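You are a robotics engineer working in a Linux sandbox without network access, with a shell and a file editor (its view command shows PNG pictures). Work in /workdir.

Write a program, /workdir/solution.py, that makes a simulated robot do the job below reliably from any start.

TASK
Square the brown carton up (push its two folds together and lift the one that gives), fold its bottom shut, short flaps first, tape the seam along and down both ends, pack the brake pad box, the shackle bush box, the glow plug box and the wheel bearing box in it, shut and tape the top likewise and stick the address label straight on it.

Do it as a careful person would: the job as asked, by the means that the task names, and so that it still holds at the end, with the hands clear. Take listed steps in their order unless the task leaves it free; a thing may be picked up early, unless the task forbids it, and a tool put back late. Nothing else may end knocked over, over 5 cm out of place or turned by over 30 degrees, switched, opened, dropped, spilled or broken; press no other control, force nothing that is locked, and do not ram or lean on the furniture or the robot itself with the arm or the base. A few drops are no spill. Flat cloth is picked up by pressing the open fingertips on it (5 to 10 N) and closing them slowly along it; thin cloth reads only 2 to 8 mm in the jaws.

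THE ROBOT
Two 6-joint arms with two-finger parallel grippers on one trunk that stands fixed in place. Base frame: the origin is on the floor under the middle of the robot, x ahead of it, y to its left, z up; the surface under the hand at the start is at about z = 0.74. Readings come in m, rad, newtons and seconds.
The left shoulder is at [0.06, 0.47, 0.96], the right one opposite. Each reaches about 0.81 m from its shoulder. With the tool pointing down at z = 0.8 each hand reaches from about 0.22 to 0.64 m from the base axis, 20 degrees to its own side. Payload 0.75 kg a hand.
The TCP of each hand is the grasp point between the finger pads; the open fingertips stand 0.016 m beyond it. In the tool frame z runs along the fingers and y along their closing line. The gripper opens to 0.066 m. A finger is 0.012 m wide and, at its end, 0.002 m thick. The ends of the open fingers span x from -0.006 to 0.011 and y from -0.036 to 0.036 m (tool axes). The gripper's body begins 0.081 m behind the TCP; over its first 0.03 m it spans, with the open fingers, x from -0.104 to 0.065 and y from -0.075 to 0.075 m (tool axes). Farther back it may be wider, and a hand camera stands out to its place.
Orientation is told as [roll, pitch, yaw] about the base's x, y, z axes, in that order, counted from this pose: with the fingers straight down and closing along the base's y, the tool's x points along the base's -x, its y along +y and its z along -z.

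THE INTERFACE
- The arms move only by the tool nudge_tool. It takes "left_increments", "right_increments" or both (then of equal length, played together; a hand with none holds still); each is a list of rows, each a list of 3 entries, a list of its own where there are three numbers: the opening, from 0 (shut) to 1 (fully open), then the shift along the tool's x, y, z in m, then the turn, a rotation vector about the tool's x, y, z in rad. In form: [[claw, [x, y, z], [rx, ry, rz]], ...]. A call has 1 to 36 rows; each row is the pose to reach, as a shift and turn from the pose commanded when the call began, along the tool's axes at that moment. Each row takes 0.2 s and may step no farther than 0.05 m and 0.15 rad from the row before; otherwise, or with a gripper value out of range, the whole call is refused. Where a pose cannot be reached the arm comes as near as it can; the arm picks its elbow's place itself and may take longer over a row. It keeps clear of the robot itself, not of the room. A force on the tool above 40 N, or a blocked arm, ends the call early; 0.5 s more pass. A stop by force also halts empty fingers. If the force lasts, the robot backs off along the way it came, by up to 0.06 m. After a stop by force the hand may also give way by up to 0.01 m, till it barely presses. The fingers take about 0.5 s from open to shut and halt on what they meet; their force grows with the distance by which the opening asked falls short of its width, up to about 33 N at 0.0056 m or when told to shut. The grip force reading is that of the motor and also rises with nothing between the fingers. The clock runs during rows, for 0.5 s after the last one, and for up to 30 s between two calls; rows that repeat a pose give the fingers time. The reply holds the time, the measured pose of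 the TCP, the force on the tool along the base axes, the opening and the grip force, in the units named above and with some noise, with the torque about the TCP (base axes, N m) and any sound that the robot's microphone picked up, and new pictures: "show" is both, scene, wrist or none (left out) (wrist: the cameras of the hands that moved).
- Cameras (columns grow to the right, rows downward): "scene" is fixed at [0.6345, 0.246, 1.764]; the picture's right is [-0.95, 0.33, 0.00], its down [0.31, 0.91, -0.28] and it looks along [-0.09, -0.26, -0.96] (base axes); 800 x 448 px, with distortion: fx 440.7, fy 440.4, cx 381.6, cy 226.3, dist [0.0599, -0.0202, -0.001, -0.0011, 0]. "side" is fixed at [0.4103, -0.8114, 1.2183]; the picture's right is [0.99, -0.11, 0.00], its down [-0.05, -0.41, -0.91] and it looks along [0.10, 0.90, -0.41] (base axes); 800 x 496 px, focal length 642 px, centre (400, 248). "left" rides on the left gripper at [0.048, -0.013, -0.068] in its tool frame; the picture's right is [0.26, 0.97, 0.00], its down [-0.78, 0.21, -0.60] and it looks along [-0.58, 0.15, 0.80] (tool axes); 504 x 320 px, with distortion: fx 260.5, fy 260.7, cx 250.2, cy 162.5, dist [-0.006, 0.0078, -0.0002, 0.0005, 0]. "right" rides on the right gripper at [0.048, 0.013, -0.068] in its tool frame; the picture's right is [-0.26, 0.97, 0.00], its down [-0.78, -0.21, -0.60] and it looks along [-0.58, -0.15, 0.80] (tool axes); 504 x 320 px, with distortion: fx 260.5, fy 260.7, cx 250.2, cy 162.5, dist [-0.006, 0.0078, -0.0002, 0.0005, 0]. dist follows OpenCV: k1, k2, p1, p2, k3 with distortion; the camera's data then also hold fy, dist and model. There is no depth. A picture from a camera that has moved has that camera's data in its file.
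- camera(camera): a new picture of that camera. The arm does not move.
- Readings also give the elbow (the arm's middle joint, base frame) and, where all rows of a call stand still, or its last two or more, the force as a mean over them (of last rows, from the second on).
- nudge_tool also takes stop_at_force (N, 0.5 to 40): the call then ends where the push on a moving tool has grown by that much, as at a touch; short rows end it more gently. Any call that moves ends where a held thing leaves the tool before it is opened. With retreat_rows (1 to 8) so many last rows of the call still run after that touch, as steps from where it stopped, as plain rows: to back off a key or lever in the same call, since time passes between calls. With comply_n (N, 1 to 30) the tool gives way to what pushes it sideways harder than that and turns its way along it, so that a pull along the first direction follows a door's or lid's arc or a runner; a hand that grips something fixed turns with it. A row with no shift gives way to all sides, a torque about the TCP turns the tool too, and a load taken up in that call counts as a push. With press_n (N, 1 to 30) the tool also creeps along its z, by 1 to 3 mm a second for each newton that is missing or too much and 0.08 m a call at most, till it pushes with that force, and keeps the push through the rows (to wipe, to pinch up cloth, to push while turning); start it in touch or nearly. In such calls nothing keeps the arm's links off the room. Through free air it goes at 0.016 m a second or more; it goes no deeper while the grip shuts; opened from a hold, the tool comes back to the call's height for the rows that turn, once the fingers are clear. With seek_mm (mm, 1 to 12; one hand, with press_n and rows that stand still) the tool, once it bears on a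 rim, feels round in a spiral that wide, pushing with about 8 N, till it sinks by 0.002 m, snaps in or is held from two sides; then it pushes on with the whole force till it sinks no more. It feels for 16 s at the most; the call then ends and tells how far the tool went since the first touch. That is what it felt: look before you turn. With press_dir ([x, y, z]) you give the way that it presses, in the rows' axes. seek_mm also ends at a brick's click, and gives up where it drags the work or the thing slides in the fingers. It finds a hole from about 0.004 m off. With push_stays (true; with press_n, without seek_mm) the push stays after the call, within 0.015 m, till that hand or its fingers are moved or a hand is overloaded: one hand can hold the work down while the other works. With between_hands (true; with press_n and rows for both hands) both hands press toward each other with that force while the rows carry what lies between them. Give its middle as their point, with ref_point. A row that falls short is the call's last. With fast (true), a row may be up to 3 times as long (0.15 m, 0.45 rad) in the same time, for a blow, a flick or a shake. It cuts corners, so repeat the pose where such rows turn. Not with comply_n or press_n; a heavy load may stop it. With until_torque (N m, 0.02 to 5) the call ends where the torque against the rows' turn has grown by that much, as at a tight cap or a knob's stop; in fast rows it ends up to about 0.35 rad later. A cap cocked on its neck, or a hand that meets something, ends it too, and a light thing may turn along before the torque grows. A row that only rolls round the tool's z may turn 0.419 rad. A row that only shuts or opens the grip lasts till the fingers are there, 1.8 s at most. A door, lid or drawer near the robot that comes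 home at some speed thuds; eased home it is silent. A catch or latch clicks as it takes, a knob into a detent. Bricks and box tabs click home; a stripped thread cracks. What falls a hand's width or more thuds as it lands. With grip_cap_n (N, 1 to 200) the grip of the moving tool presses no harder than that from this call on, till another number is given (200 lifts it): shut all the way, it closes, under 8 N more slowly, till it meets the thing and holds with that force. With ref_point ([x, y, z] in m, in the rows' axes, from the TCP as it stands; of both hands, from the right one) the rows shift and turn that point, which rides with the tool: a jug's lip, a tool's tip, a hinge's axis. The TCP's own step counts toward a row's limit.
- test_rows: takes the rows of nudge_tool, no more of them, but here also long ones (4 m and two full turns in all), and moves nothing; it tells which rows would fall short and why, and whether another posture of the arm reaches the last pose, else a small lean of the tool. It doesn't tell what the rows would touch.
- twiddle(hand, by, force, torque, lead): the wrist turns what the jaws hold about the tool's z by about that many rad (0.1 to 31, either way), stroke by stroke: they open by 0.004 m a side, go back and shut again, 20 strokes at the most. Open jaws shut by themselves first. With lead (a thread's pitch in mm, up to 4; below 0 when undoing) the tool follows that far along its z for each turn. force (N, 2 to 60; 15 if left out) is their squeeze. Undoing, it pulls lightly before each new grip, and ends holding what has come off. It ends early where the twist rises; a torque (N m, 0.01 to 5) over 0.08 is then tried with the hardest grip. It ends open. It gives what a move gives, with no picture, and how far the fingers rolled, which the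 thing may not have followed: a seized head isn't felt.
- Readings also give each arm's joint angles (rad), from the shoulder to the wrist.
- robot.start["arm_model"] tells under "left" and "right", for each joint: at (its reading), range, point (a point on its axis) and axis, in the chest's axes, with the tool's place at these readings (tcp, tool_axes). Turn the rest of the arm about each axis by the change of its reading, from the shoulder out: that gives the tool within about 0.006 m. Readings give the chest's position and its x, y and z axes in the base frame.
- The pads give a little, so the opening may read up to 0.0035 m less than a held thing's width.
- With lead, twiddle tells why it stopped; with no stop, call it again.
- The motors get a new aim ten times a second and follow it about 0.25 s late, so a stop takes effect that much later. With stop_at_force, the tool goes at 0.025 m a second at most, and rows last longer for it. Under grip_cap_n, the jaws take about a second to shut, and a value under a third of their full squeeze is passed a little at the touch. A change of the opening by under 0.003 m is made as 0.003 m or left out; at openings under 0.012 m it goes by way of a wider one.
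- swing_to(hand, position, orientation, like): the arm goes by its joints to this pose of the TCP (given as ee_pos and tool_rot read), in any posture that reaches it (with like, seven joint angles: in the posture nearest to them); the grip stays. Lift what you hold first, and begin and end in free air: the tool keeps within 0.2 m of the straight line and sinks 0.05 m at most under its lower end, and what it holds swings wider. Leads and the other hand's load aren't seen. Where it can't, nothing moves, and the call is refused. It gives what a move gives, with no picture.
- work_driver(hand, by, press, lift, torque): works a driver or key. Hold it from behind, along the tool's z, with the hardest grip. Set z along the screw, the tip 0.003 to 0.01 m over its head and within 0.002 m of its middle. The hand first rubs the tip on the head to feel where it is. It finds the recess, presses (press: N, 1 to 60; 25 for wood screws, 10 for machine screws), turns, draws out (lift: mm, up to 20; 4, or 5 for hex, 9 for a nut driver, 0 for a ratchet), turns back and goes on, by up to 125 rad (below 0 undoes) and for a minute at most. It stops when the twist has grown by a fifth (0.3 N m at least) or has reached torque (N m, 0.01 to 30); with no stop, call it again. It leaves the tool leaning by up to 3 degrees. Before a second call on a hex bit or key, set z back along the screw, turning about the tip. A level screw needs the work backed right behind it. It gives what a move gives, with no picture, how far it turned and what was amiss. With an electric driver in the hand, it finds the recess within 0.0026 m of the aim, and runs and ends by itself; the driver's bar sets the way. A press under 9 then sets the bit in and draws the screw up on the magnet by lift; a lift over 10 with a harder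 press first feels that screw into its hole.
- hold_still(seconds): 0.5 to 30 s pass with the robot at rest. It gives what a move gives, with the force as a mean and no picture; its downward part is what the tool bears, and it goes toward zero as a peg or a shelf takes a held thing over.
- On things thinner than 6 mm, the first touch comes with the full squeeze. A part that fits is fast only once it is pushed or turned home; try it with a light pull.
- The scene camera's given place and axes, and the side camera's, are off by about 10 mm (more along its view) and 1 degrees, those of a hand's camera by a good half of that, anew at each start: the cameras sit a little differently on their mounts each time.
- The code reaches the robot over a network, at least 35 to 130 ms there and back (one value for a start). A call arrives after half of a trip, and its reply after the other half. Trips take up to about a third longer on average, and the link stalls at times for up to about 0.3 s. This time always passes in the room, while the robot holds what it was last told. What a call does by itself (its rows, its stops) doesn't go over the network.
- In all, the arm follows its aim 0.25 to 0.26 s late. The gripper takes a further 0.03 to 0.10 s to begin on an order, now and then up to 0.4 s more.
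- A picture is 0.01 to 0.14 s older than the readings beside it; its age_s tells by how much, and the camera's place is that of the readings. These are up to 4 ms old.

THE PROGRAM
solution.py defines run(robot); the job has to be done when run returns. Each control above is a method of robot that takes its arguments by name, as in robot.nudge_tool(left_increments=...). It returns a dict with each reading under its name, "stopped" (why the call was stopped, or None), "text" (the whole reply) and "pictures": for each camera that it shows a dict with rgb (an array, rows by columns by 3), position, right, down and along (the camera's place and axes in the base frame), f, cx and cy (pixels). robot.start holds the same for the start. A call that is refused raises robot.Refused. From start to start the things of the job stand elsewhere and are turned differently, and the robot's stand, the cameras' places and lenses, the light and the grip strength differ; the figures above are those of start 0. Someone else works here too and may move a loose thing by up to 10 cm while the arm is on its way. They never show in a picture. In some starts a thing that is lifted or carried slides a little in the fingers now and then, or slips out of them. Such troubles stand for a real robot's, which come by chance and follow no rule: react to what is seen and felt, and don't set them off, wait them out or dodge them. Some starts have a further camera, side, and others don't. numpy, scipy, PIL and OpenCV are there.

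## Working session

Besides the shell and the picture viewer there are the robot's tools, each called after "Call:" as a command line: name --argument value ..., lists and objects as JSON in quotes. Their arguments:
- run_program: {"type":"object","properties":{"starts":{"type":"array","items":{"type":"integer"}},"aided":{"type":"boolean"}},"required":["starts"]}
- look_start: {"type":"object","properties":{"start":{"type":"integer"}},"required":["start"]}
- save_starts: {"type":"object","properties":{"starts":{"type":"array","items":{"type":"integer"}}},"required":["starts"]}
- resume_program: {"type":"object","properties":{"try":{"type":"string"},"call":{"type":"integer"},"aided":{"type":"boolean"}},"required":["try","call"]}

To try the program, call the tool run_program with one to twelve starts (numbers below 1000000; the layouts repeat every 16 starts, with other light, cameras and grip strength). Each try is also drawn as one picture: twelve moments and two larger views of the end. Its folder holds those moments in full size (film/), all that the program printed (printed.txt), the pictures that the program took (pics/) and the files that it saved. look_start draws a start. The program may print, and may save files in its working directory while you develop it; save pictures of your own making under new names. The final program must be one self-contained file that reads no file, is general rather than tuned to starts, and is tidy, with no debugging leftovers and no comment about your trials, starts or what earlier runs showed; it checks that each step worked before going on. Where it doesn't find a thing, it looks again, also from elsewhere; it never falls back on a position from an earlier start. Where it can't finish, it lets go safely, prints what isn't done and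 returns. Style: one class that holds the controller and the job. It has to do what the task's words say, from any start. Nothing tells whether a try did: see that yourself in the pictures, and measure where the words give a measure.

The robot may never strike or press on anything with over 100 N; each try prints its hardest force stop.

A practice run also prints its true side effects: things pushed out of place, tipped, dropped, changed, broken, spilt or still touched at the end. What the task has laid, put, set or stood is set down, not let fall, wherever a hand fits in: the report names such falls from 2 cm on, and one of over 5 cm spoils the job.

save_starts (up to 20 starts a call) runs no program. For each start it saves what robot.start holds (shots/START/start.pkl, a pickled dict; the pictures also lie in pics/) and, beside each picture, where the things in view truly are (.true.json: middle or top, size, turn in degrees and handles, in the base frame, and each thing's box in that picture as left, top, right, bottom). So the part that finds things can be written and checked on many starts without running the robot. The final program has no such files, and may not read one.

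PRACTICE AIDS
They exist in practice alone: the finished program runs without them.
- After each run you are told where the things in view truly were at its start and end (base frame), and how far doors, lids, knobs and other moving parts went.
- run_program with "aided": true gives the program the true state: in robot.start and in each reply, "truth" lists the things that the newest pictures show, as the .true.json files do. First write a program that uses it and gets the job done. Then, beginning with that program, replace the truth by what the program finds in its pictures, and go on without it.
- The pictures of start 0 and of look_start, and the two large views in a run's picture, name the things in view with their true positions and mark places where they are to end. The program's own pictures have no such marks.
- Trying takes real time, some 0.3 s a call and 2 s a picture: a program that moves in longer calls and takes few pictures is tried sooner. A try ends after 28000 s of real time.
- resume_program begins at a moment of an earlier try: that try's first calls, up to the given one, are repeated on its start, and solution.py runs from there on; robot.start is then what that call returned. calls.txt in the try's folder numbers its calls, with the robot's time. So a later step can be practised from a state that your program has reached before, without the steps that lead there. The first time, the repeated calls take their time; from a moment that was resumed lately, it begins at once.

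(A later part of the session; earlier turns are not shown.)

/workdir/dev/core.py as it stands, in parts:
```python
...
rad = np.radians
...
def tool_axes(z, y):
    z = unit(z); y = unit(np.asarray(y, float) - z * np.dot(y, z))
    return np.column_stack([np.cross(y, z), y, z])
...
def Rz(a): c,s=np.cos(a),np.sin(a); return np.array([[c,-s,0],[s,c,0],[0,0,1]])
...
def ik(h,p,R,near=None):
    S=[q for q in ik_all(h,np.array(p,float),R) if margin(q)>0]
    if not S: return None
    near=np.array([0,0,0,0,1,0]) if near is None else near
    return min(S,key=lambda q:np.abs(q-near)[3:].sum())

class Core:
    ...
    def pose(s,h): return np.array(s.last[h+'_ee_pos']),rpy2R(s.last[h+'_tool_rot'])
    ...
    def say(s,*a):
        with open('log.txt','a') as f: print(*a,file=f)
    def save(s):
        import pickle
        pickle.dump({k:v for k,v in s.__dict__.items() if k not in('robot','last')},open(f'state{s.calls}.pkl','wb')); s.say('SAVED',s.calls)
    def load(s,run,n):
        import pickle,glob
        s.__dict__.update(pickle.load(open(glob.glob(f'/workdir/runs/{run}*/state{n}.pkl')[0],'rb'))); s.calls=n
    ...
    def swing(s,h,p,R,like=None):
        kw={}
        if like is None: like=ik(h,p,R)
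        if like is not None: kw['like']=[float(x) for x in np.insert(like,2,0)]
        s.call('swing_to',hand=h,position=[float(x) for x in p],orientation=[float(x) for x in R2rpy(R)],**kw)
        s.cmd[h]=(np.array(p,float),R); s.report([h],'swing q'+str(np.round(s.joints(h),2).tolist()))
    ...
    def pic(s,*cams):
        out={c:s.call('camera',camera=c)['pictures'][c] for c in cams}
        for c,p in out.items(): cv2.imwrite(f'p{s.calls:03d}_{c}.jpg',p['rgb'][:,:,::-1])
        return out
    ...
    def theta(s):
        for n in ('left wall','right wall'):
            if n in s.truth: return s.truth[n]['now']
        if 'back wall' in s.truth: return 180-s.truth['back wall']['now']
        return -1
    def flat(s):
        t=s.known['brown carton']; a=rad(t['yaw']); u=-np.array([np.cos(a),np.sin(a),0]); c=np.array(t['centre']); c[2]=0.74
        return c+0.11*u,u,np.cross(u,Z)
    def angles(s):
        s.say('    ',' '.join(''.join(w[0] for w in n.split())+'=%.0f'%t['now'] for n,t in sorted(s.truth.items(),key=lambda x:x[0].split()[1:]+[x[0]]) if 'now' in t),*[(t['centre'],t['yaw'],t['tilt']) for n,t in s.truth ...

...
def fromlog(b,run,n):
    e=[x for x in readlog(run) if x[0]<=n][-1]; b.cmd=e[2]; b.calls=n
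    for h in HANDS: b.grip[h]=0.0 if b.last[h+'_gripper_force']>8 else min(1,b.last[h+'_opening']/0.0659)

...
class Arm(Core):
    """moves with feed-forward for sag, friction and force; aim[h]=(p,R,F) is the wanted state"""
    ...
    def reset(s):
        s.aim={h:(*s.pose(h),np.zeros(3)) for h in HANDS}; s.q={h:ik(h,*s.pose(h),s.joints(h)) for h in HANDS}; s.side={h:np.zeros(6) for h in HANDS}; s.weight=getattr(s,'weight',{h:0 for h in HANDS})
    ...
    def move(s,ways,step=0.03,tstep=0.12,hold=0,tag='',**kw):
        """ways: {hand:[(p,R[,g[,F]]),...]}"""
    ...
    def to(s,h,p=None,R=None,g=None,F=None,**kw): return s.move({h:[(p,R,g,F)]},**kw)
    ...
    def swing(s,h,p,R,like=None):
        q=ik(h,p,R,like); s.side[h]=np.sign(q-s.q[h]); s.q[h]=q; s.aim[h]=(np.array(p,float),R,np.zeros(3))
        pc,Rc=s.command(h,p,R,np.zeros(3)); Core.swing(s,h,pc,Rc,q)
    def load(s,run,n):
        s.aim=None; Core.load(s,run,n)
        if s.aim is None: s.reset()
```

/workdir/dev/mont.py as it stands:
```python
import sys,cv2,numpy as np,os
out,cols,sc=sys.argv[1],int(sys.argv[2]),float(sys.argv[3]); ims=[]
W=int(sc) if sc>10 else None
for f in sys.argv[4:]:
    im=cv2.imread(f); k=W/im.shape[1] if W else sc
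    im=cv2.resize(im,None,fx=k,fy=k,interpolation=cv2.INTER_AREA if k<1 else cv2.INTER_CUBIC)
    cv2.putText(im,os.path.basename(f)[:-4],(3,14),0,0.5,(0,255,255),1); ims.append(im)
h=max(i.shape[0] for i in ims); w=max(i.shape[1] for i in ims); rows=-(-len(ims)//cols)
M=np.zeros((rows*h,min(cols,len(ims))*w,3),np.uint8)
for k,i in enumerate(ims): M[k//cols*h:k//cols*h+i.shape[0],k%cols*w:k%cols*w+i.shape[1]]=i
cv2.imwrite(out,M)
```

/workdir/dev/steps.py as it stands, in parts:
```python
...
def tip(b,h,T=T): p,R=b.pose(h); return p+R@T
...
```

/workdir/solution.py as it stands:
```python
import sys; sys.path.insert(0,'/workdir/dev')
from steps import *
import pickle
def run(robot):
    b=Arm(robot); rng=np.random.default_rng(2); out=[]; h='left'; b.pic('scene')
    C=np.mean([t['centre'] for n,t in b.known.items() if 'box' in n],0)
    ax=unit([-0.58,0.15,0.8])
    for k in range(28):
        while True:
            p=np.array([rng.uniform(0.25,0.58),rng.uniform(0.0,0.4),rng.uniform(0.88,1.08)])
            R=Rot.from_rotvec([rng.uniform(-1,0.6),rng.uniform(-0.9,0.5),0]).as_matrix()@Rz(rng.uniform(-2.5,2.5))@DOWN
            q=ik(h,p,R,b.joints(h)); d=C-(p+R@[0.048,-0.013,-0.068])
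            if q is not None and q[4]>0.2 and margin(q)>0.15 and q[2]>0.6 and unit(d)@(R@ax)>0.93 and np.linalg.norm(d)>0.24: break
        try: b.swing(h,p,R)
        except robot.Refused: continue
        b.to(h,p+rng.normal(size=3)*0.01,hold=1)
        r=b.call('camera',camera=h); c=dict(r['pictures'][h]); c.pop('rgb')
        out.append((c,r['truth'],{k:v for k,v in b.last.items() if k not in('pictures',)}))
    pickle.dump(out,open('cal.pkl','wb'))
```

View /workdir/start0/pics/000_scene.png

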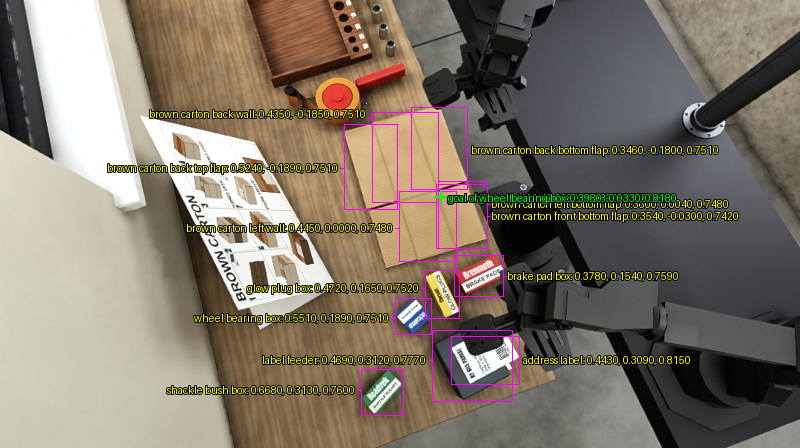

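View /workdir/start0/pics/000_side.png

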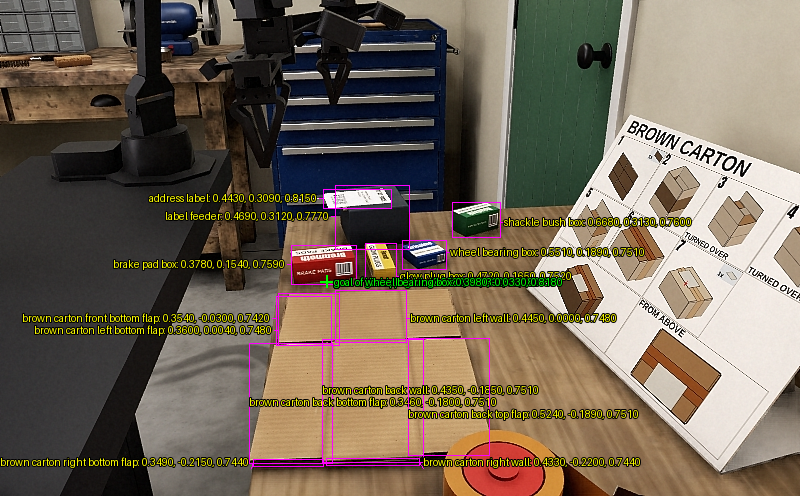

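```bash
cd /workdir; ls runs | tr '\n' ' '; cat runs/030*/solution.py; cat runs/030*/log.txt; cat dev/show.sh; tail -5 runs/029*/log.txt
```

```text
002_start0 003_start0 004_start0 005_start0 006_start0 007_start0 008_start0 009_start0 010_start0 011_start0 012_start12 012_start14 013_start0 014_start12 015_start12 016_start12 017_start12 018_start12 019_start0 020_start0 021_start0 022_start0 023_start0 024_start0 025_start12 026_start0 027_start12 028_start12 029_start12 030_start12 031_start21 031_start3 032_start21 032_start3 import sys; sys.path.insert(0,'/workdir/dev')
from steps import *
def run(robot):
    b=Core(robot); b.load('029',25); LF,u,v=b.flat(); H1=LF-0.22*u+0.0035*Z
    def look(*c): b.pic(*(c or ('side',))); b.angles()
    pl,Rl=b.pose('left'); pr,Rr=b.pose('right')
    b.follow({'left':[(pl+0.012*u,Rl),(pl+0.012*u+0.07*Z,Rl)],'right':[(pr-0.015*u,Rr),(pr-0.025*u+0.1*Z,Rr)]},step=0.02)
    e=lambda th:-u*np.cos(rad(th))+Z*np.sin(rad(th))
    RR=tool_axes(-Z*np.cos(rad(22))+u*np.sin(rad(22)),u); A=np.array([0.005,-0.026,0.002])
    def right(th,d=0*Z,F=0*Z): return (*lean('right',H1+0.15*e(th)-0.0035*u+d-RR@A,RR,F),0.75)
    def left(th,off=0.004):
        tl=rad(max(20,th-40)); R=tool_axes(-Z*np.cos(tl)-u*np.sin(tl),v)
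        return (LF+0.0035*Z+0.06*e(th)+(0.0035+off)*e(th+90)-R@np.array([0,0,0.016]),R,0)
    b.swing('left',*left(25,0.06)[:2])
    b.follow({'left':[left(25,0.04),left(25,0.004)],'right':[right(25,0.04*Z-0.02*u),right(25,-0.015*u+0.003*Z)]},step=0.02,hold=1); look()
    ths=(30,40,50,60)
    b.follow({'left':[left(t,0.002) for t in ths],'right':[right(t,0.003*Z,3*u) for t in ths]},step=0.012,hold=1); look()
    ths=(70,80,88)
    b.follow({'left':[left(t,0.002) for t in ths],'right':[right(t,0.003*Z,3*u) for t in ths]},step=0.012,hold=1); look()
    b.follow({'right':[right(88,-0.004*Z,2*u-12*Z)]},step=0.005,hold=1); look(); b.save()
    b.follow({'left':[left(90,0.03)]},step=0.01,hold=1); look('side','left'); b.save()
26 t81  l:[0.446, 0.112, 0.812] e[-5, 0, -13] F[0, 0, -3] o0.0000 r:[0.435, -0.322, 0.868] e[-6, 3, -8] F[0, 0, -3] o0.0000
27 t84 swing q[0.69, 0.77, 1.19, 0.32, 1.0, -1.01] l:[0.464, 0.067, 0.83] e[-2, 6, -11] F[-7, 6, 0] o0.0000
28 t87  l:[0.462, 0.044, 0.78] e[-4, 7, -10] F[-5, 6, 2] o0.0000 r:[0.472, -0.266, 0.827] e[1, 2, 5] F[0, 0, 2] o0.0493
     fbf=0 lbf=0 ftf=0 ltf=0 rtf=-0 bw=158 lw=22 rw=22 ([0.466, -0.027, 0.742], -90.0, 0)
30 t91  l:[0.458, 0.067, 0.79] e[-8, 3, -23] F[6, -7, -3] o0.0000 r:[0.464, -0.186, 0.882] e[-3, -2, -8] F[-1, 0, -3] o0.0493
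     bbf=0 fbf=0 lbf=0 btf=0 ftf=0 ltf=0 bw=161 lw=19 rw=19 ([0.465, -0.026, 0.742], -90.0, 0)
32 t93  l:[0.46, 0.099, 0.798] e[-6, 1, -17] F[2, -2, -2] o0.0000 r:[0.464, -0.116, 0.909] e[-2, -2, 0] F[-6, -5, -1] o0.0493
     bbf=0 fbf=0 lbf=0 btf=0 ftf=0 ltf=0 bw=161 lw=19 rw=19 ([0.465, -0.026, 0.742], -90.0, 0)
34 t95  r:[0.463, -0.119, 0.888] e[1, 4, 6] F[0, 0, 2] o0.0493
     bbf=0 fbf=0 lbf=0 btf=0 ftf=0 ltf=0 bw=161 lw=19 rw=19 ([0.465, -0.026, 0.742], -90.0, 0)
SAVED 35
36 t97  l:[0.459, 0.131, 0.795] e[-7, 2, -18] F[6, -3, -4] o0.0000
     bbf=0 lbf=0 rbf=-0 btf=0 ltf=0 rtf=-0 bw=161 lw=19 rw=19 ([0.465, -0.026, 0.742], -90.0, 0)
SAVED 38
#!/bin/bash
# show.sh [cols width]: log and montage of the last run
D=$(ls -d /workdir/runs/* | tail -1); cut -c1-${W:-200} $D/log.txt | grep -v "${V:-^XXX}"; rm -f /workdir/v/m.png; python3 /workdir/dev/mont.py /workdir/v/m.png ${1:-3} ${2:-520} $D/p[0-9]*.jpg
20 t54 62 l:[0.451, 0.1, 0.755] e[4, 0, 4] F[2, 1, 4] o0.0000 r:[0.441, -0.22, 0.882] e[1, -7, -1] F[-4, -5, 0] o0.0000
TH 62 61.0
23 t78 back l:[0.451, 0.1, 0.755] e[4, 0, 4] F[1, 0, 5] o0.0000 r:[0.44, -0.3, 0.776] e[1, 7, 4] F[0, 1, 2] o0.0000
TH back 24.6
SAVED 25
```

```bash
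cd /workdir; cat > solution.py <<'EOF'
import sys; sys.path.insert(0,'/workdir/dev')
from steps import *
def run(robot):
    b=Arm(robot); b.load('029',25); LF,u,v=b.flat()
    def look(*c): b.pic(*(c or ('side',))); b.angles()
    pl,Rl=b.pose('left'); pr,Rr=b.pose('right')
    b.move({'left':[(pl+0.012*u,Rl,0),(pl+0.012*u+0.08*Z,Rl)],'right':[(pr-0.015*u,Rr),(pr-0.025*u+0.1*Z,Rr)]},step=0.02)
    look(); LF,u,v=b.flat(); th0=b.theta()
    e=lambda th:-u*np.cos(rad(th))+Z*np.sin(rad(th))
    al=rad(28); RR=tool_axes(-Z*np.cos(al)+u*np.sin(al),u); A=np.array([0.005,0.033,0.016])
    sh=lambda th:-u*0.075*np.clip((th-30)/60,0,1)
    def right(th,d=0*Z,F=0*Z): return (LF-0.22*u+sh(th)+0.007*Z+0.15*e(th)+0.055*u+d-RR@A,RR,1,F)
    def left(th,off=0.004):
        tl=rad(max(20,th-40)); R=tool_axes(-Z*np.cos(tl)-u*np.sin(tl),v)
        return (LF+sh(th)+0.0035*Z+0.06*e(th)+(0.0035+off)*e(th+90)-R@np.array([0,0,0.016]),R,0)
    b.swing('left',*left(th0,0.06)[:2])
    b.move({'left':[left(th0,0.04),left(th0,0.004)],'right':[right(th0,0.05*Z-0.02*u),right(th0,-0.02*u+0.008*Z)]},step=0.02,hold=1); look()
    ths=(30,40,50,60)
    b.move({'left':[left(t,0.002) for t in ths],'right':[right(t,0.008*Z,2*u) for t in ths]},step=0.012,hold=1); look()
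    ths=(70,80,90)
    b.move({'left':[left(t,0.002) for t in ths],'right':[right(t,0.006*Z,2*u) for t in ths]},step=0.012,hold=1); look(); b.save()
    b.move({'right':[right(90,0*Z,1.5*u-10*Z)]},step=0.005,hold=1); look(); b.save()
    b.move({'left':[left(90,0.03)]},step=0.01,hold=1); look('side','left'); b.save()
EOF
```

```text
(no output)
```

Call:
resume_program --try "029_start12" --call 25 --aided true

```text
start 12: the program ran to its end; ended at 96 s after 14 calls; force stops 0; side effects: none; picture: runs/033_start12/film.png
truly, at the start (base frame, m): brown carton middle [0.455, -0.025, 0.742], turned -90.0 degrees; brake pad box middle [0.33, 0.177, 0.759], turned -94.0 degrees; brown carton inside top [0.41, -0.025, 0.818], turned -90.0 degrees; shackle bush box middle [0.678, 0.224, 0.76], turned 68.0 degrees; glow plug box middle [0.415, 0.177, 0.752], turned -91.0 degrees; wheel bearing box middle [0.542, 0.268, 0.751], turned 94.0 degrees; address label middle [0.39, 0.317, 0.815], turned -90.0 degrees; brown carton front bottom flap middle [0.366, -0.025, 0.742], turned to 0.0 degrees (shut 90.0, open 0.0); brown carton left bottom flap middle [0.37, 0.01, 0.748], turned to 0.0 degrees (shut 90.0, open 0.0); brown carton back bottom flap middle [0.366, -0.175, 0.751], turned to 0.0 degrees (shut 90.0, open 0.0); brown carton left wall middle [0.455, 0.01, 0.748], turned to 2.0 degrees (shut 90.0, open 0.0); brown carton back wall middle [0.455, -0.175, 0.751], turned to 178.0 degrees (shut 90.0, open 0.0); brown carton right bottom flap middle [0.37, -0.21, 0.744], turned to -0.0 degrees (shut 90.0, open 0.0); brown carton right wall middle [0.455, -0.21, 0.744], turned to 2.0 degrees (shut 90.0, open 0.0); brown carton left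 top flap middle [0.54, 0.01, 0.748], turned to 0.0 degrees (shut 90.0, open 0.0); brown carton front top flap middle [0.544, -0.025, 0.742], turned to 0.0 degrees (shut 90.0, open 0.0)
truly, at the end (base frame, m): brown carton middle [0.465, -0.018, 0.742], turned -90.0 degrees; brake pad box middle [0.33, 0.177, 0.759], turned -94.0 degrees; brown carton inside top [0.421, -0.018, 0.818], turned -90.0 degrees; shackle bush box middle [0.678, 0.224, 0.76], turned 68.0 degrees; glow plug box middle [0.415, 0.177, 0.752], turned -91.0 degrees; wheel bearing box middle [0.542, 0.268, 0.751], turned 94.0 degrees; address label middle [0.39, 0.317, 0.815], turned -90.0 degrees; brown carton left wall middle [0.465, 0.025, 0.777], turned to 25.0 degrees (shut 90.0, open 0.0); brown carton left bottom flap middle [0.38, 0.025, 0.777], turned to 0.0 degrees (shut 90.0, open 0.0); brown carton back wall middle [0.465, -0.154, 0.809], turned to 155.0 degrees (shut 90.0, open 0.0); brown carton left top flap middle [0.55, 0.025, 0.777], turned to 0.0 degrees (shut 90.0, open 0.0); brown carton right wall middle [0.465, -0.197, 0.774], turned to 25.0 degrees (shut 90.0, open 0.0); brown carton back top flap middle [0.554, -0.154, 0.809], turned to 0.0 degrees (shut 90.0, open 0.0); brown carton front bottom flap middle [0.376, -0.018, 0.742], turned to 0.1 degrees (shut 90.0, open 0.0); brown carton back bottom flap middle [0.376, -0.154, 0.809], turned to 0.0 degrees (shut 90.0, open 0.0); brown carton front top flap middle [0.554, -0.018, 0.742], turned to 0.1 degrees (shut 90.0, open 0.0)
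truly, parts that move: brown carton front bottom flap turns from 90 (shut) to 0 (open) degrees: 0 at the start, 0 to 0.1 on the way, 0.1 at the end; brown carton left bottom flap turns from 90 (shut) to 0 (open) degrees: 0 at the start, 0 to 0 on the way, 0 at the end; brown carton back bottom flap turns from 90 (shut) to 0 (open) degrees: 0 at the start, 0 to 0 on the way, 0 at the end; brown carton left wall turns from 90 (shut) to 0 (open) degrees: 2 at the start, 2 to 25 on the way, 25 at the end; brown carton back wall turns from 90 (shut) to 0 (open) degrees: 178 at the start, 155 to 178 on the way, 155 at the end; brown carton right bottom flap turns from 90 (shut) to 0 (open) degrees: -0 at the start, -0 to -0 on the way, -0 at the end; brown carton right wall turns from 90 (shut) to 0 (open) degrees: 2 at the start, 2 to 25 on the way, 25 at the end; brown carton left top flap turns from 90 (shut) to 0 (open) degrees: 0 at the start, 0 to 0 on the way, 0 at the end
```

```bash
cd /workdir; dev/show.sh 3 520
```

```text
26 t81  l:[0.457,0.108,0.844] e[7,-4,9] F[0,0,-3] o0.000 r:[0.442,-0.322,0.883] e[2,3,7] F[0,0,-3] o0.000
     bbf=0 fbf=0 lbf=0 rbf=-0 ltf=0 bw=155 lw=25 rw=25 ([0.466, -0.027, 0.742], -90.0, 0)
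28 t84 swing q[0.7,0.76,1.18,0.31,1.0,-1.01] l:[0.466,0.061,0.84] e[0,1,-1] F[-5,5,0] o0.000
29 t88  l:[0.466,0.036,0.789] e[0,-1,-2] F[-6,5,1] o0.000 r:[0.474,-0.271,0.822] e[3,4,6] F[1,0,2] o0.066
     fbf=0 lbf=0 ftf=0 ltf=0 rtf=-0 bw=155 lw=25 rw=25 ([0.466, -0.027, 0.742], -90.0, 0)
31 t91  l:[0.466,0.028,0.81] e[0,2,-3] F[-5,4,-1] o0.000 r:[0.471,-0.223,0.894] e[0,8,11] F[0,0,-3] o0.066
     fbf=0 lbf=0 btf=0 ftf=0 ltf=0 rtf=-0 bw=155 lw=25 rw=25 ([0.465, -0.018, 0.742], -90.0, 0)
33 t93  l:[0.465,0.027,0.814] e[-1,1,0] F[0,-1,2] o0.000 r:[0.47,-0.186,0.911] e[-1,8,10] F[-6,-3,0] o0.066
     bbf=0 fbf=0 lbf=0 btf=0 ftf=0 ltf=0 bw=155 lw=25 rw=25 ([0.465, -0.018, 0.742], -90.0, 0)
SAVED 34
35 t95  r:[0.465,-0.19,0.89] e[-6,4,-5] F[2,0,2] o0.066
     bbf=0 fbf=0 lbf=0 btf=0 ftf=0 ltf=0 bw=155 lw=25 rw=25 ([0.465, -0.018, 0.742], -90.0, 0)
SAVED 36
37 t96  l:[0.462,0.054,0.812] e[-4,0,-2] F[6,-4,-4] o0.000
     bbf=0 fbf=0 lbf=0 btf=0 ftf=0 ltf=0 bw=155 lw=25 rw=25 ([0.465, -0.018, 0.742], -90.0, 0)
SAVED 39
```

View /workdir/v/m.png

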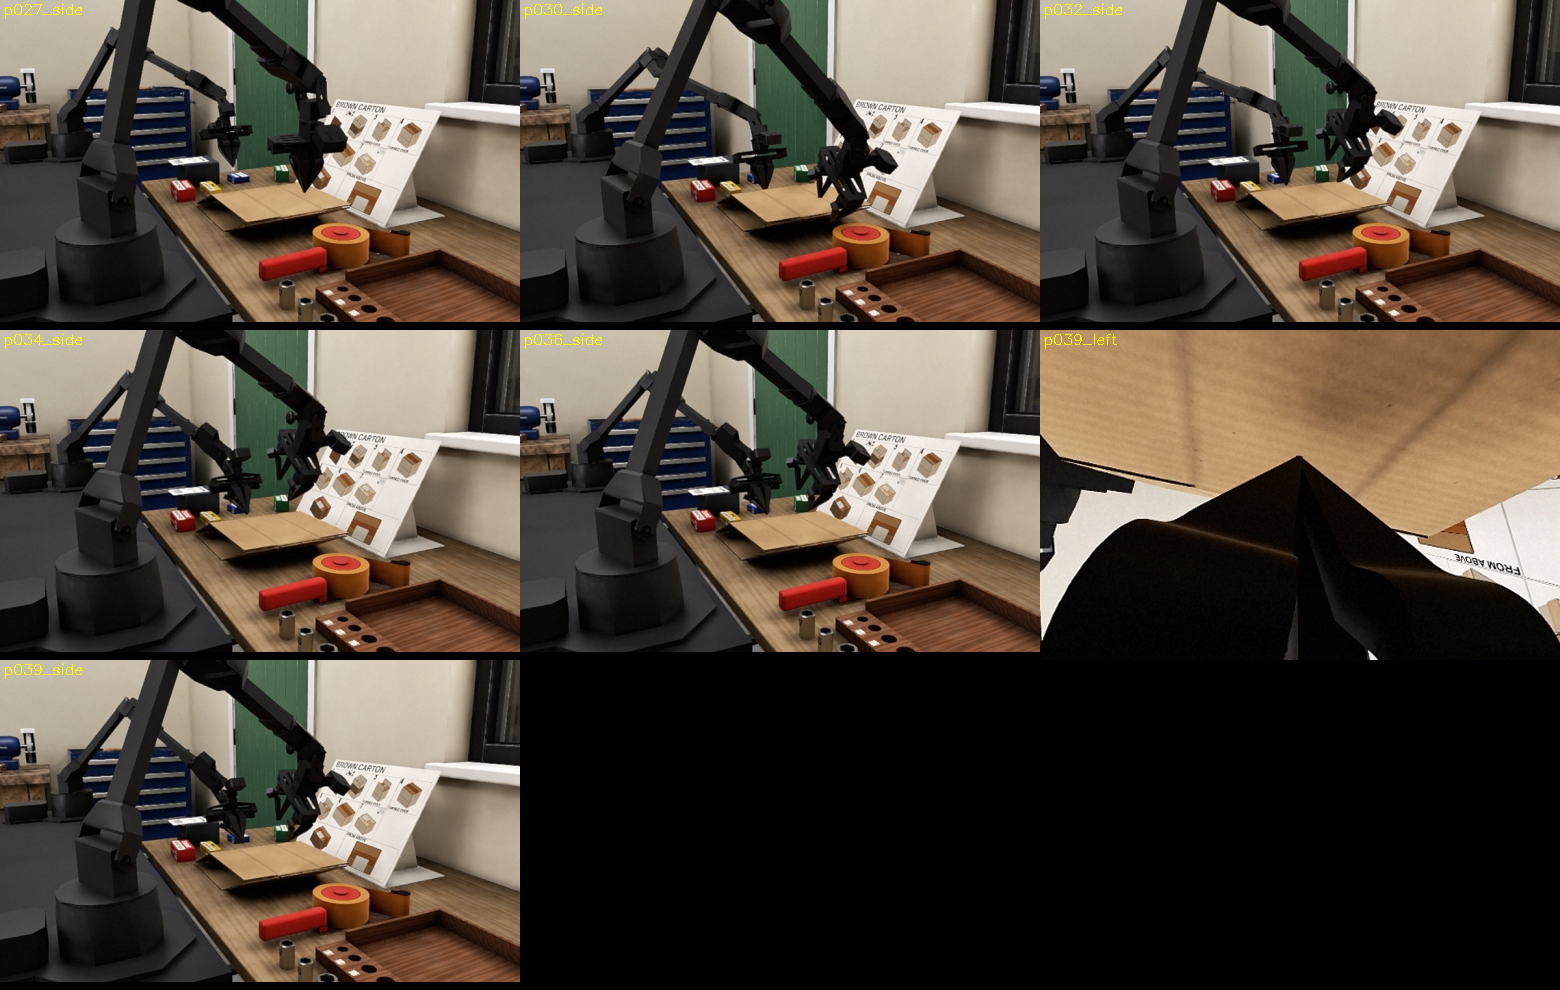

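```bash
cd /workdir; cat > solution.py <<'EOF'
import sys; sys.path.insert(0,'/workdir/dev')
from steps import *
def run(robot):
    b=Arm(robot); b.load('029',25); LF,u,v=b.flat(); T=np.array([0.0095,0,0.016])
    def look(*c): b.pic(*(c or ('side',))); b.angles()
    pr,Rr=b.pose('right'); l0=tip(b,'left',T); b.say('l0-LF',l0-LF)
    b.move({'right':[(pr-0.015*u,Rr,0),(pr-0.025*u+0.1*Z,Rr)]},step=0.02)
    th0=25
    e=lambda th:-u*np.cos(rad(th))+Z*np.sin(rad(th))
    al=rad(28); RR=tool_axes(-Z*np.cos(al)+u*np.sin(al),u); A=np.array([0.005,0.033,0.016])
    sh=lambda th:-u*0.06*np.clip((th-30)/45,0,1)
    def right(th,d=0*Z,F=0*Z): return (LF-0.01*v-0.22*u+sh(th)+0.007*Z+0.15*e(th)+np.interp(th,[25,60,90],[0.070,0.064,0.055])*u+d-RR@A,RR,1,F)
    def left(th,F,r=0,tl=None):
        tl=rad(np.clip(th-45,10,25) if tl is None else tl); R=tool_axes(-Z*np.cos(tl)-u*np.sin(tl),-v)
        return (l0+sh(th)+r*e(th)-R@T,R,0,F)
    b.move({'right':[right(th0,0.05*Z-0.03*u),right(th0,-0.02*u+0.004*Z)]},step=0.02,hold=1); look()
    b.move({'left':[left(th0,-4*u-3*Z)],'right':[right(th0,0.004*Z,4*u)]},step=0.01,hold=1); look()
    ths=(30,40,50,60)
    b.move({'left':[left(t,-3*u-2*Z) for t in ths],'right':[right(t,0.004*Z,3*u) for t in ths]},step=0.012,hold=1); look()
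    ths=(68,75)
    b.move({'left':[left(t,-3*u-2*Z) for t in ths],'right':[right(t,0.004*Z,3*u) for t in ths]},step=0.012,hold=1); look(); b.save()
    b.move({'right':[right(77,0*Z,4*u-10*Z)],'left':[left(75,-2*u)]},step=0.005,hold=1); look()
    b.move({'left':[left(75,-2*u,0.04,30),left(90,-1*u,0.04,42)],'right':[right(77,0*Z,4*u-10*Z),right(90,0*Z,1.5*u-10*Z)]},step=0.01,hold=1); look(); b.save()
    b.to('left',b.aim['left'][0]+0.03*u+0.02*Z,step=0.01,hold=1); look(); b.save()
EOF
```

```text
(no output)
```

Call:
resume_program --try "029_start12" --call 25 --aided true

```text
start 12: the program ran to its end; ended at 97 s after 15 calls; force stops 0; side effects: carton right is still touched; picture: runs/034_start12/film.png
truly, at the start (base frame, m): brown carton middle [0.455, -0.025, 0.742], turned -90.0 degrees; brake pad box middle [0.33, 0.177, 0.759], turned -94.0 degrees; brown carton inside top [0.41, -0.025, 0.818], turned -90.0 degrees; shackle bush box middle [0.678, 0.224, 0.76], turned 68.0 degrees; glow plug box middle [0.415, 0.177, 0.752], turned -91.0 degrees; wheel bearing box middle [0.542, 0.268, 0.751], turned 94.0 degrees; address label middle [0.39, 0.317, 0.815], turned -90.0 degrees; brown carton front bottom flap middle [0.366, -0.025, 0.742], turned to 0.0 degrees (shut 90.0, open 0.0); brown carton left bottom flap middle [0.37, 0.01, 0.748], turned to 0.0 degrees (shut 90.0, open 0.0); brown carton back bottom flap middle [0.366, -0.175, 0.751], turned to 0.0 degrees (shut 90.0, open 0.0); brown carton left wall middle [0.455, 0.01, 0.748], turned to 2.0 degrees (shut 90.0, open 0.0); brown carton back wall middle [0.455, -0.175, 0.751], turned to 178.0 degrees (shut 90.0, open 0.0); brown carton right bottom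 flap middle [0.37, -0.21, 0.744], turned to -0.0 degrees (shut 90.0, open 0.0); brown carton right wall middle [0.455, -0.21, 0.744], turned to 2.0 degrees (shut 90.0, open 0.0); brown carton left top flap middle [0.54, 0.01, 0.748], turned to 0.0 degrees (shut 90.0, open 0.0); brown carton front top flap middle [0.544, -0.025, 0.742], turned to 0.0 degrees (shut 90.0, open 0.0)
truly, at the end (base frame, m): brown carton middle [0.469, -0.034, 0.768], turned -92.0 degrees; brake pad box middle [0.33, 0.177, 0.759], turned -94.0 degrees; brown carton inside top [0.425, -0.014, 0.843], turned -92.0 degrees; shackle bush box middle [0.678, 0.224, 0.76], turned 68.0 degrees; glow plug box middle [0.415, 0.177, 0.752], turned -91.0 degrees; wheel bearing box middle [0.542, 0.268, 0.751], turned 94.0 degrees; address label middle [0.39, 0.317, 0.815], turned -90.0 degrees; brown carton right wall middle [0.465, -0.187, 0.855], turned to 38.5 degrees (shut 90.0, open 0.0); brown carton left wall middle [0.471, 0.03, 0.804], turned to 38.5 degrees (shut 90.0, open 0.0); brown carton back wall middle [0.467, -0.124, 0.891], turned to 141.5 degrees (shut 90.0, open 0.0); brown carton left bottom flap middle [0.386, 0.032, 0.804], turned to 0.0 degrees (shut 90.0, open 0.0); brown carton right bottom flap middle [0.38, -0.184, 0.855], turned to -0.0 degrees (shut 90.0, open 0.0); brown carton right top flap middle [0.549, -0.19, 0.855], turned to -0.0 degrees (shut 90.0, open 0.0); brown carton back bottom flap middle [0.378, -0.121, 0.891], turned to 0.0 degrees (shut 90.0, open 0.0); brown carton back top flap middle [0.555, -0.127, 0.891], turned to 0.0 degrees (shut 90.0, open 0.0); brown carton left top flap middle [0.556, 0.027, 0.804], turned to 0.0 degrees (shut 90.0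, open 0.0)
truly, parts that move: brown carton front bottom flap turns from 90 (shut) to 0 (open) degrees: 0 at the start, 0 to 0.1 on the way, 0.1 at the end; brown carton left bottom flap turns from 90 (shut) to 0 (open) degrees: 0 at the start, 0 to 0 on the way, 0 at the end; brown carton back bottom flap turns from 90 (shut) to 0 (open) degrees: 0 at the start, 0 to 0 on the way, 0 at the end; brown carton left wall turns from 90 (shut) to 0 (open) degrees: 2 at the start, 2 to 48 on the way, 38.5 at the end; brown carton back wall turns from 90 (shut) to 0 (open) degrees: 178 at the start, 132 to 178 on the way, 141.5 at the end; brown carton right bottom flap turns from 90 (shut) to 0 (open) degrees: -0 at the start, -0 to -0 on the way, -0 at the end; brown carton right wall turns from 90 (shut) to 0 (open) degrees: 2 at the start, 2 to 48 on the way, 38.5 at the end; brown carton left top flap turns from 90 (shut) to 0 (open) degrees: 0 at the start, 0 to 0 on the way, 0 at the end
```

```bash
cd /workdir; dev/show.sh 4 400
```

```text
l0-LF [-0.01582165  0.00246371  0.00307092]
26 t81  r:[0.443,-0.324,0.883] e[3,1,7] F[1,1,-1] o0.000
27 t85  r:[0.463,-0.256,0.819] e[2,3,6] F[1,-1,2] o0.066
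     lbf=0 rbf=-0 btf=0 ltf=0 rtf=-0 bw=155 lw=25 rw=25 ([0.466, -0.027, 0.742], -90.0, 0)
29 t86  l:[0.451,0.091,0.766] e[0,-7,8] F[-6,8,4] o0.000 r:[0.467,-0.235,0.821] e[6,5,8] F[-6,-7,3] o0.066
     bbf=0 lbf=0 rbf=-0 btf=0 ltf=0 rtf=-0 bw=152 lw=28 rw=28 ([0.466, -0.025, 0.742], -89.0, 0)
31 t89  l:[0.453,0.053,0.768] e[3,-5,12] F[0,2,2] o0.000 r:[0.462,-0.218,0.89] e[1,6,10] F[0,-2,-4] o0.066
     bbf=0 lbf=0 rbf=-0 btf=0 ltf=0 rtf=-0 bw=133 lw=47 rw=47 ([0.467, -0.068, 0.758], -90.0, 9)
33 t90  l:[0.458,0.037,0.767] e[8,-4,13] F[-6,11,7] o0.000 r:[0.467,-0.213,0.907] e[6,0,12] F[0,-5,-3] o0.066
     bbf=0 lbf=0 rbf=-0 btf=0 ltf=0 rtf=-0 bw=132 lw=48 rw=48 ([0.472, -0.083, 0.77], -90.0, 15)
SAVED 34
35 t92  r:[0.471,-0.215,0.902] e[10,-7,10] F[1,-11,10] o0.066 l:[0.46,0.038,0.767] e[9,-3,13] F[-5,10,5] o0.000
     bbf=0 lbf=0 rbf=-0 btf=0 ltf=0 rtf=-0 bw=132 lw=48 rw=48 ([0.475, -0.083, 0.768], -89.0, 14)
37 t95  l:[0.46,0.046,0.796] e[10,3,8] F[6,-1,-3] o0.000 r:[0.467,-0.19,0.89] e[6,-12,-6] F[-6,-9,2] o0.066
     bbf=0 lbf=0 rbf=-0 btf=0 ltf=0 rtf=-0 bw=140 lw=40 rw=40 ([0.475, -0.049, 0.767], -91.0, 13)
SAVED 38
39 t96  l:[0.453,0.072,0.817] e[3,-1,8] F[5,-5,-4] o0.000
     bbf=0 lbf=0 rbf=-0 btf=0 ltf=0 rtf=-0 bw=142 lw=38 rw=38 ([0.469, -0.034, 0.768], -92.0, 14)
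SAVED 40
```

View /workdir/v/m.png

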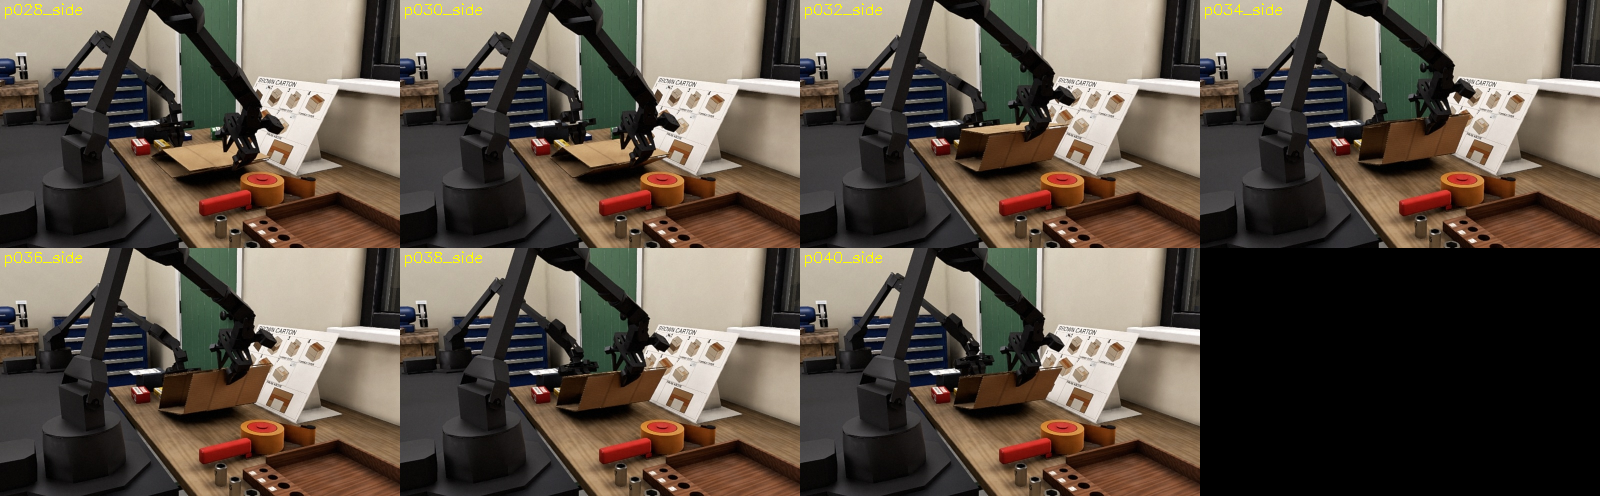

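```bash
cd /workdir; cat runs/029*/solution.py; cat runs/029*/log.txt | cut -c1-170; cat runs/029*/calls.txt | cut -c1-100 | tail -12; ls runs/029*
```

```text
import sys; sys.path.insert(0,'/workdir/dev')
from steps import *
def run(robot):
    b=Core(robot); b.load('028',7); LF,u,v=b.flat(); T=np.array([0.0095,0,0.016])
    l0=tip(b,'left',T); r0=tip(b,'right',T)-0.15*(u*(1-np.cos(rad(44)))+Z*(np.sin(rad(44))-0.035))
    def arc(th,F,tl=10,sh=0,out=0):
        RL=tool_axes(-Z*np.cos(rad(tl))-u*np.sin(rad(tl)),-v); RR=tool_axes(-Z,v)
        l=l0-sh*u; r=r0-(sh+out)*u+0.15*(u*(1-np.cos(rad(th)))+Z*(np.sin(rad(th))-0.035))
        return (*lean('left',l-RL@T,RL,-2*u-2*Z),0),(*lean('right',r-RR@T,RR,F*unit(l-r)),0)
    def do(*a,tag=''):
        w=[arc(*x) for x in a]; b.follow({'left':[x[0] for x in w],'right':[x[1] for x in w]},step=0.015,hold=1,tag=tag)
        b.call('camera',camera='side'); b.say('TH',tag,b.theta())
    def back(tl,sh): do(*[(t,0,tl,sh,0.012) for t in (60,45,30,15,8)],tag='back')
    do((30,0,10,0,0.012),(15,0,10,0,0.012),(8,0,10,0,0.012),tag='back from 44')
    do((20,2),(35,2),(44,2),tag='44'); b.call('hold_still',seconds=20)
    do((30,0,10,0,0.012),(15,0,10,0,0.012),(8,0,10,0,0.012),tag='back from 44 after 20 s')
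    do((20,2),(35,2),(50,2,15),(62,2,20),tag='62'); back(20,0); b.pic('side'); b.save()
    do((20,2,20),(35,2,20),(50,2,20),(62,2,20),tag='62'); b.call('hold_still',seconds=20); back(20,0); b.pic('side'); b.save()
8 t18 back from 44 l:[0.45, 0.101, 0.756] e[4, 4, 2] F[-5, 6, 4] o0.0000 r:[0.44, -0.301, 0.775] e[1, 7, 3] F[1, 0, 2] o0.0000
TH back from 44 12.7
10 t20 44 l:[0.45, 0.1, 0.755] e[4, 4, 2] F[-5, 6, 4] o0.0000 r:[0.439, -0.263, 0.848] e[0, -13, -6] F[0, -6, -2] o0.0000
TH 44 39.5
13 t44 back from 44 after 20 s l:[0.45, 0.1, 0.756] e[4, 3, 2] F[-3, 4, 5] o0.0000 r:[0.438, -0.302, 0.776] e[-1, 6, 4] F[1, 0, 2] o0.0000
TH back from 44 after 20 s 13.1
15 t47 62 l:[0.45, 0.102, 0.755] e[4, 2, 4] F[1, 3, 7] o0.0000 r:[0.442, -0.221, 0.882] e[2, -8, 0] F[-5, -5, -1] o0.0000
TH 62 61.9
17 t51 back l:[0.451, 0.1, 0.755] e[5, 1, 4] F[1, 0, 4] o0.0000 r:[0.44, -0.3, 0.774] e[1, 7, 3] F[1, 0, 2] o0.0000
TH back 19.8
SAVED 19
20 t54 62 l:[0.451, 0.1, 0.755] e[4, 0, 4] F[2, 1, 4] o0.0000 r:[0.441, -0.22, 0.882] e[1, -7, -1] F[-4, -5, 0] o0.0000
TH 62 61.0
23 t78 back l:[0.451, 0.1, 0.755] e[4, 0, 4] F[1, 0, 5] o0.0000 r:[0.44, -0.3, 0.776] e[1, 7, 4] F[0, 1, 2] o0.0000
TH back 24.6
SAVED 25
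14 43.8 s camera
15 47.1 s nudge_tool
16 47.2 s camera
17 50.6 s nudge_tool
18 50.7 s camera
19 50.9 s camera
20 54.1 s nudge_tool
21 54.2 s camera
22 74.9 s hold_still
23 78.4 s nudge_tool
24 78.5 s camera
25 78.6 s camera
calls.txt
film
film.png
log.pkl
log.txt
p019_side.jpg
p025_side.jpg
pics
printed.txt
solution.py
state19.pkl
state25.pkl
```

```bash
cd /workdir; cat > solution.py <<'EOF'
import sys; sys.path.insert(0,'/workdir/dev')
from steps import *
def run(robot):
    b=Arm(robot); b.load('029',19); fromlog(b,'029',21); b.reset(); LF,u,v=b.flat(); T=np.array([0.0095,0,0.016]); C=np.array([0.0115,0,0.000])
    def look(*c): b.pic(*(c or ('side',))); b.angles()
    l0=tip(b,'left',T); LF=LF-0.018*v
    e=lambda th:-u*np.cos(rad(th))+Z*np.sin(rad(th))
    sh=lambda th:-u*0.06*np.clip((th-61)/14,0,1)
    def right(th,tr,F):
        R=tool_axes(-Z*np.cos(rad(tr))+u*np.sin(rad(tr)),v)
        return (LF-0.22*u+sh(th)+0.0035*Z+0.152*e(th)-0.002*u-R@C,R,0,F)
    def left(th,F,r=0,tl=None):
        tl=rad(np.clip(th-45,20,28) if tl is None else tl); R=tool_axes(-Z*np.cos(tl)-u*np.sin(tl),-v)
        return (l0+sh(th)+r*e(th)-R@T,R,0,F)
    b.move({'left':[left(t,-3*u-3*Z) for t in (61,68,75)],'right':[right(61,0,3*u),right(68,-8,4*u-Z),right(75,-20,4*u-3*Z)]},step=0.012,hold=1); look()
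    b.move({'left':[left(80,-3*u-3*Z)],'right':[right(80,-35,4*u-8*Z)]},step=0.012,hold=1); look(); b.save()
    b.move({'left':[left(80,-2*u,0.04,32),left(90,-1*u,0.04,42)],'right':[right(80,-35,4*u-10*Z),right(90,-38,1.5*u-10*Z)]},step=0.01,hold=1); look(); b.save()
    b.to('left',b.aim['left'][0]+0.03*u+0.02*Z,step=0.01,hold=1); look(); b.save()
EOF
```

```text
(no output)
```

Call:
resume_program --try "029_start12" --call 21 --aided true

```text
start 12: the program ran to its end; ended at 63 s after 8 calls; force stops 0; side effects: carton back is still touched; picture: runs/035_start12/film.png
truly, at the start (base frame, m): brown carton middle [0.455, -0.025, 0.742], turned -90.0 degrees; brake pad box middle [0.33, 0.177, 0.759], turned -94.0 degrees; brown carton inside top [0.41, -0.025, 0.818], turned -90.0 degrees; shackle bush box middle [0.678, 0.224, 0.76], turned 68.0 degrees; glow plug box middle [0.415, 0.177, 0.752], turned -91.0 degrees; wheel bearing box middle [0.542, 0.268, 0.751], turned 94.0 degrees; address label middle [0.39, 0.317, 0.815], turned -90.0 degrees; brown carton front bottom flap middle [0.366, -0.025, 0.742], turned to 0.0 degrees (shut 90.0, open 0.0); brown carton left bottom flap middle [0.37, 0.01, 0.748], turned to 0.0 degrees (shut 90.0, open 0.0); brown carton back bottom flap middle [0.366, -0.175, 0.751], turned to 0.0 degrees (shut 90.0, open 0.0); brown carton left wall middle [0.455, 0.01, 0.748], turned to 2.0 degrees (shut 90.0, open 0.0); brown carton back wall middle [0.455, -0.175, 0.751], turned to 178.0 degrees (shut 90.0, open 0.0); brown carton right bottom flap middle [0.37, -0.21, 0.744], turned to -0.0 degrees (shut 90.0, open 0.0); brown carton right wall middle [0.455, -0.21, 0.744], turned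 to 2.0 degrees (shut 90.0, open 0.0); brown carton left top flap middle [0.54, 0.01, 0.748], turned to 0.0 degrees (shut 90.0, open 0.0); brown carton front top flap middle [0.544, -0.025, 0.742], turned to 0.0 degrees (shut 90.0, open 0.0)
truly, at the end (base frame, m): brown carton middle [0.47, -0.068, 0.742], turned -92.0 degrees; brake pad box middle [0.33, 0.177, 0.759], turned -94.0 degrees; shackle bush box middle [0.678, 0.224, 0.76], turned 68.0 degrees; glow plug box middle [0.415, 0.177, 0.752], turned -91.0 degrees; wheel bearing box middle [0.542, 0.268, 0.751], turned 94.0 degrees; address label middle [0.39, 0.317, 0.815], turned -90.0 degrees; brown carton left wall middle [0.474, 0.037, 0.819], turned to 85.3 degrees (shut 90.0, open 0.0); brown carton left bottom flap middle [0.389, 0.04, 0.819], turned to 0.0 degrees (shut 90.0, open 0.0); brown carton right wall middle [0.466, -0.186, 0.818], turned to 85.3 degrees (shut 90.0, open 0.0); brown carton right bottom flap middle [0.381, -0.183, 0.818], turned to -0.0 degrees (shut 90.0, open 0.0); brown carton left top flap middle [0.558, 0.034, 0.819], turned to 0.0 degrees (shut 90.0, open 0.0); brown carton back wall middle [0.469, -0.081, 0.895], turned to 94.7 degrees (shut 90.0, open 0.0); brown carton right top flap middle [0.551, -0.189, 0.818], turned to -0.0 degrees (shut 90.0, open 0.0); brown carton back bottom flap middle [0.381, -0.078, 0.895], turned to 0.1 degrees (shut 90.0, open 0.0); brown carton front bottom flap middle [0.381, -0.065, 0.742], turned to 0.1 degrees (shut 90.0, open 0.0); brown carton back top flap middle [0.558, -0.084, 0.895], turned to 0.1 degrees (shut 90.0, open 0.0)
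truly, parts that move: brown carton front bottom flap turns from 90 (shut) to 0 (open) degrees: 0 at the start, 0 to 0.1 on the way, 0.1 at the end; brown carton left bottom flap turns from 90 (shut) to 0 (open) degrees: 0 at the start, 0 to 0 on the way, 0 at the end; brown carton back bottom flap turns from 90 (shut) to 0 (open) degrees: 0 at the start, 0 to 0.1 on the way, 0.1 at the end; brown carton left wall turns from 90 (shut) to 0 (open) degrees: 2 at the start, 2 to 103.8 on the way, 85.3 at the end; brown carton back wall turns from 90 (shut) to 0 (open) degrees: 178 at the start, 76.2 to 178 on the way, 94.7 at the end; brown carton right bottom flap turns from 90 (shut) to 0 (open) degrees: -0 at the start, -0 to -0 on the way, -0 at the end; brown carton right wall turns from 90 (shut) to 0 (open) degrees: 2 at the start, 2 to 103.8 on the way, 85.3 at the end; brown carton left top flap turns from 90 (shut) to 0 (open) degrees: 0 at the start, 0 to 0 on the way, 0 at the end
```

```bash
cd /workdir; dev/show.sh 4 400
```

```text
22 t57  l:[0.45,0.035,0.757] e[1,-6,5] F[-5,7,2] o0.000 r:[0.441,-0.239,0.9] e[-1,10,6] F[-5,-7,0] o0.000
     bbf=0 fbf=0 lbf=0 rbf=-0 ltf=0 rtf=-0 bw=97 lw=83 rw=83 ([0.462, -0.094, 0.749], -92.0, 3)
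24 t58  l:[0.45,0.035,0.757] e[1,-6,5] F[-4,6,1] o0.000 r:[0.439,-0.225,0.9] e[-4,10,0] F[-6,-7,1] o0.000
     bbf=0 fbf=0 lbf=0 rbf=-0 ltf=0 rtf=-0 bw=90 lw=90 rw=90 ([0.462, -0.095, 0.746], -91.0, 2)
SAVED 25
26 t61  l:[0.454,0.042,0.795] e[5,-1,7] F[6,-4,-4] o0.000 r:[0.441,-0.204,0.9] e[-2,4,-2] F[-6,-9,0] o0.000
     bbf=0 fbf=0 lbf=0 rbf=-0 ltf=0 rtf=-0 bw=76 lw=104 rw=104 ([0.468, -0.084, 0.766], -91.0, 13)
SAVED 27
28 t62  l:[0.452,0.07,0.817] e[2,-4,8] F[6,-5,-4] o0.000
     bbf=0 fbf=0 lbf=0 rbf=-0 ltf=0 rtf=-0 bw=95 lw=85 rw=85 ([0.47, -0.068, 0.742], -92.0, 0)
SAVED 29
```

View /workdir/v/m.png

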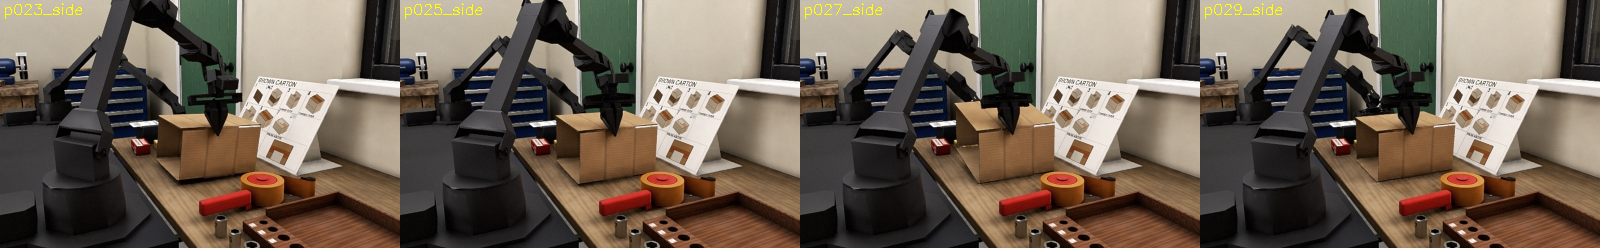

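```bash
cd /workdir; cat > solution.py <<'EOF'
import sys; sys.path.insert(0,'/workdir/dev')
from steps import *
def run(robot):
    b=Arm(robot); b.load('035',29); LF,u,v=b.flat(); T=np.array([0.005,0,0.016])
    def look(*c): b.pic(*(c or ('side',))); b.angles()
    a=b.aim['right']; b.to('right',a[0]+0.011*u,F=a[2],hold=1); look()
    H=LF-0.0505*v-0.002*u+0.095*Z
    d=lambda f:-v*np.cos(rad(f))-u*np.sin(rad(f)); n=lambda f:u*np.cos(rad(f))-v*np.sin(rad(f))
    def left(f,off=0.003,r=0.05,az=None):
        az=rad(np.interp(f,[0,90,130],[15,45,60]) if az is None else az); el=rad(18)
        z=(-u*np.cos(az)+v*np.sin(az))*np.cos(el)-Z*np.sin(el); R=tool_axes(z,np.cross(z,-Z))
        if R[2,0]>0: R=R@Rz(np.pi)
        return (H+r*d(f)+off*n(f)-R@T,R,0)
    p,R=b.pose('left'); b.to('left',p+0.06*Z+0.02*u)
    p,R,_=left(0,0.04); b.say(ik('left',p,R)); b.swing('left',p+0.04*Z,R)
    b.move({'left':[left(0,0.04),left(0)]+[left(f) for f in (15,30,45)]},step=0.015,hold=1); look()
    b.move({'left':[left(f) for f in (60,75,90)]},step=0.015,hold=1); look()
    b.move({'left':[left(f) for f in (105,120)]},step=0.015,hold=1); look('side','left'); b.save()
    b.move({'left':[left(f) for f in (105,90,70,50,30,10,0)]+[left(0,0.03)]},step=0.02,hold=1); look(); b.save()
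    a=b.aim['right']; b.to('right',a[0]-0.02*u+0.003*Z,F=0*Z,hold=1); look()
    b.to('right',a[0]-0.08*u+0.01*Z,F=0*Z,hold=1,step=0.01); look()
EOF
```

```text
(no output)
```

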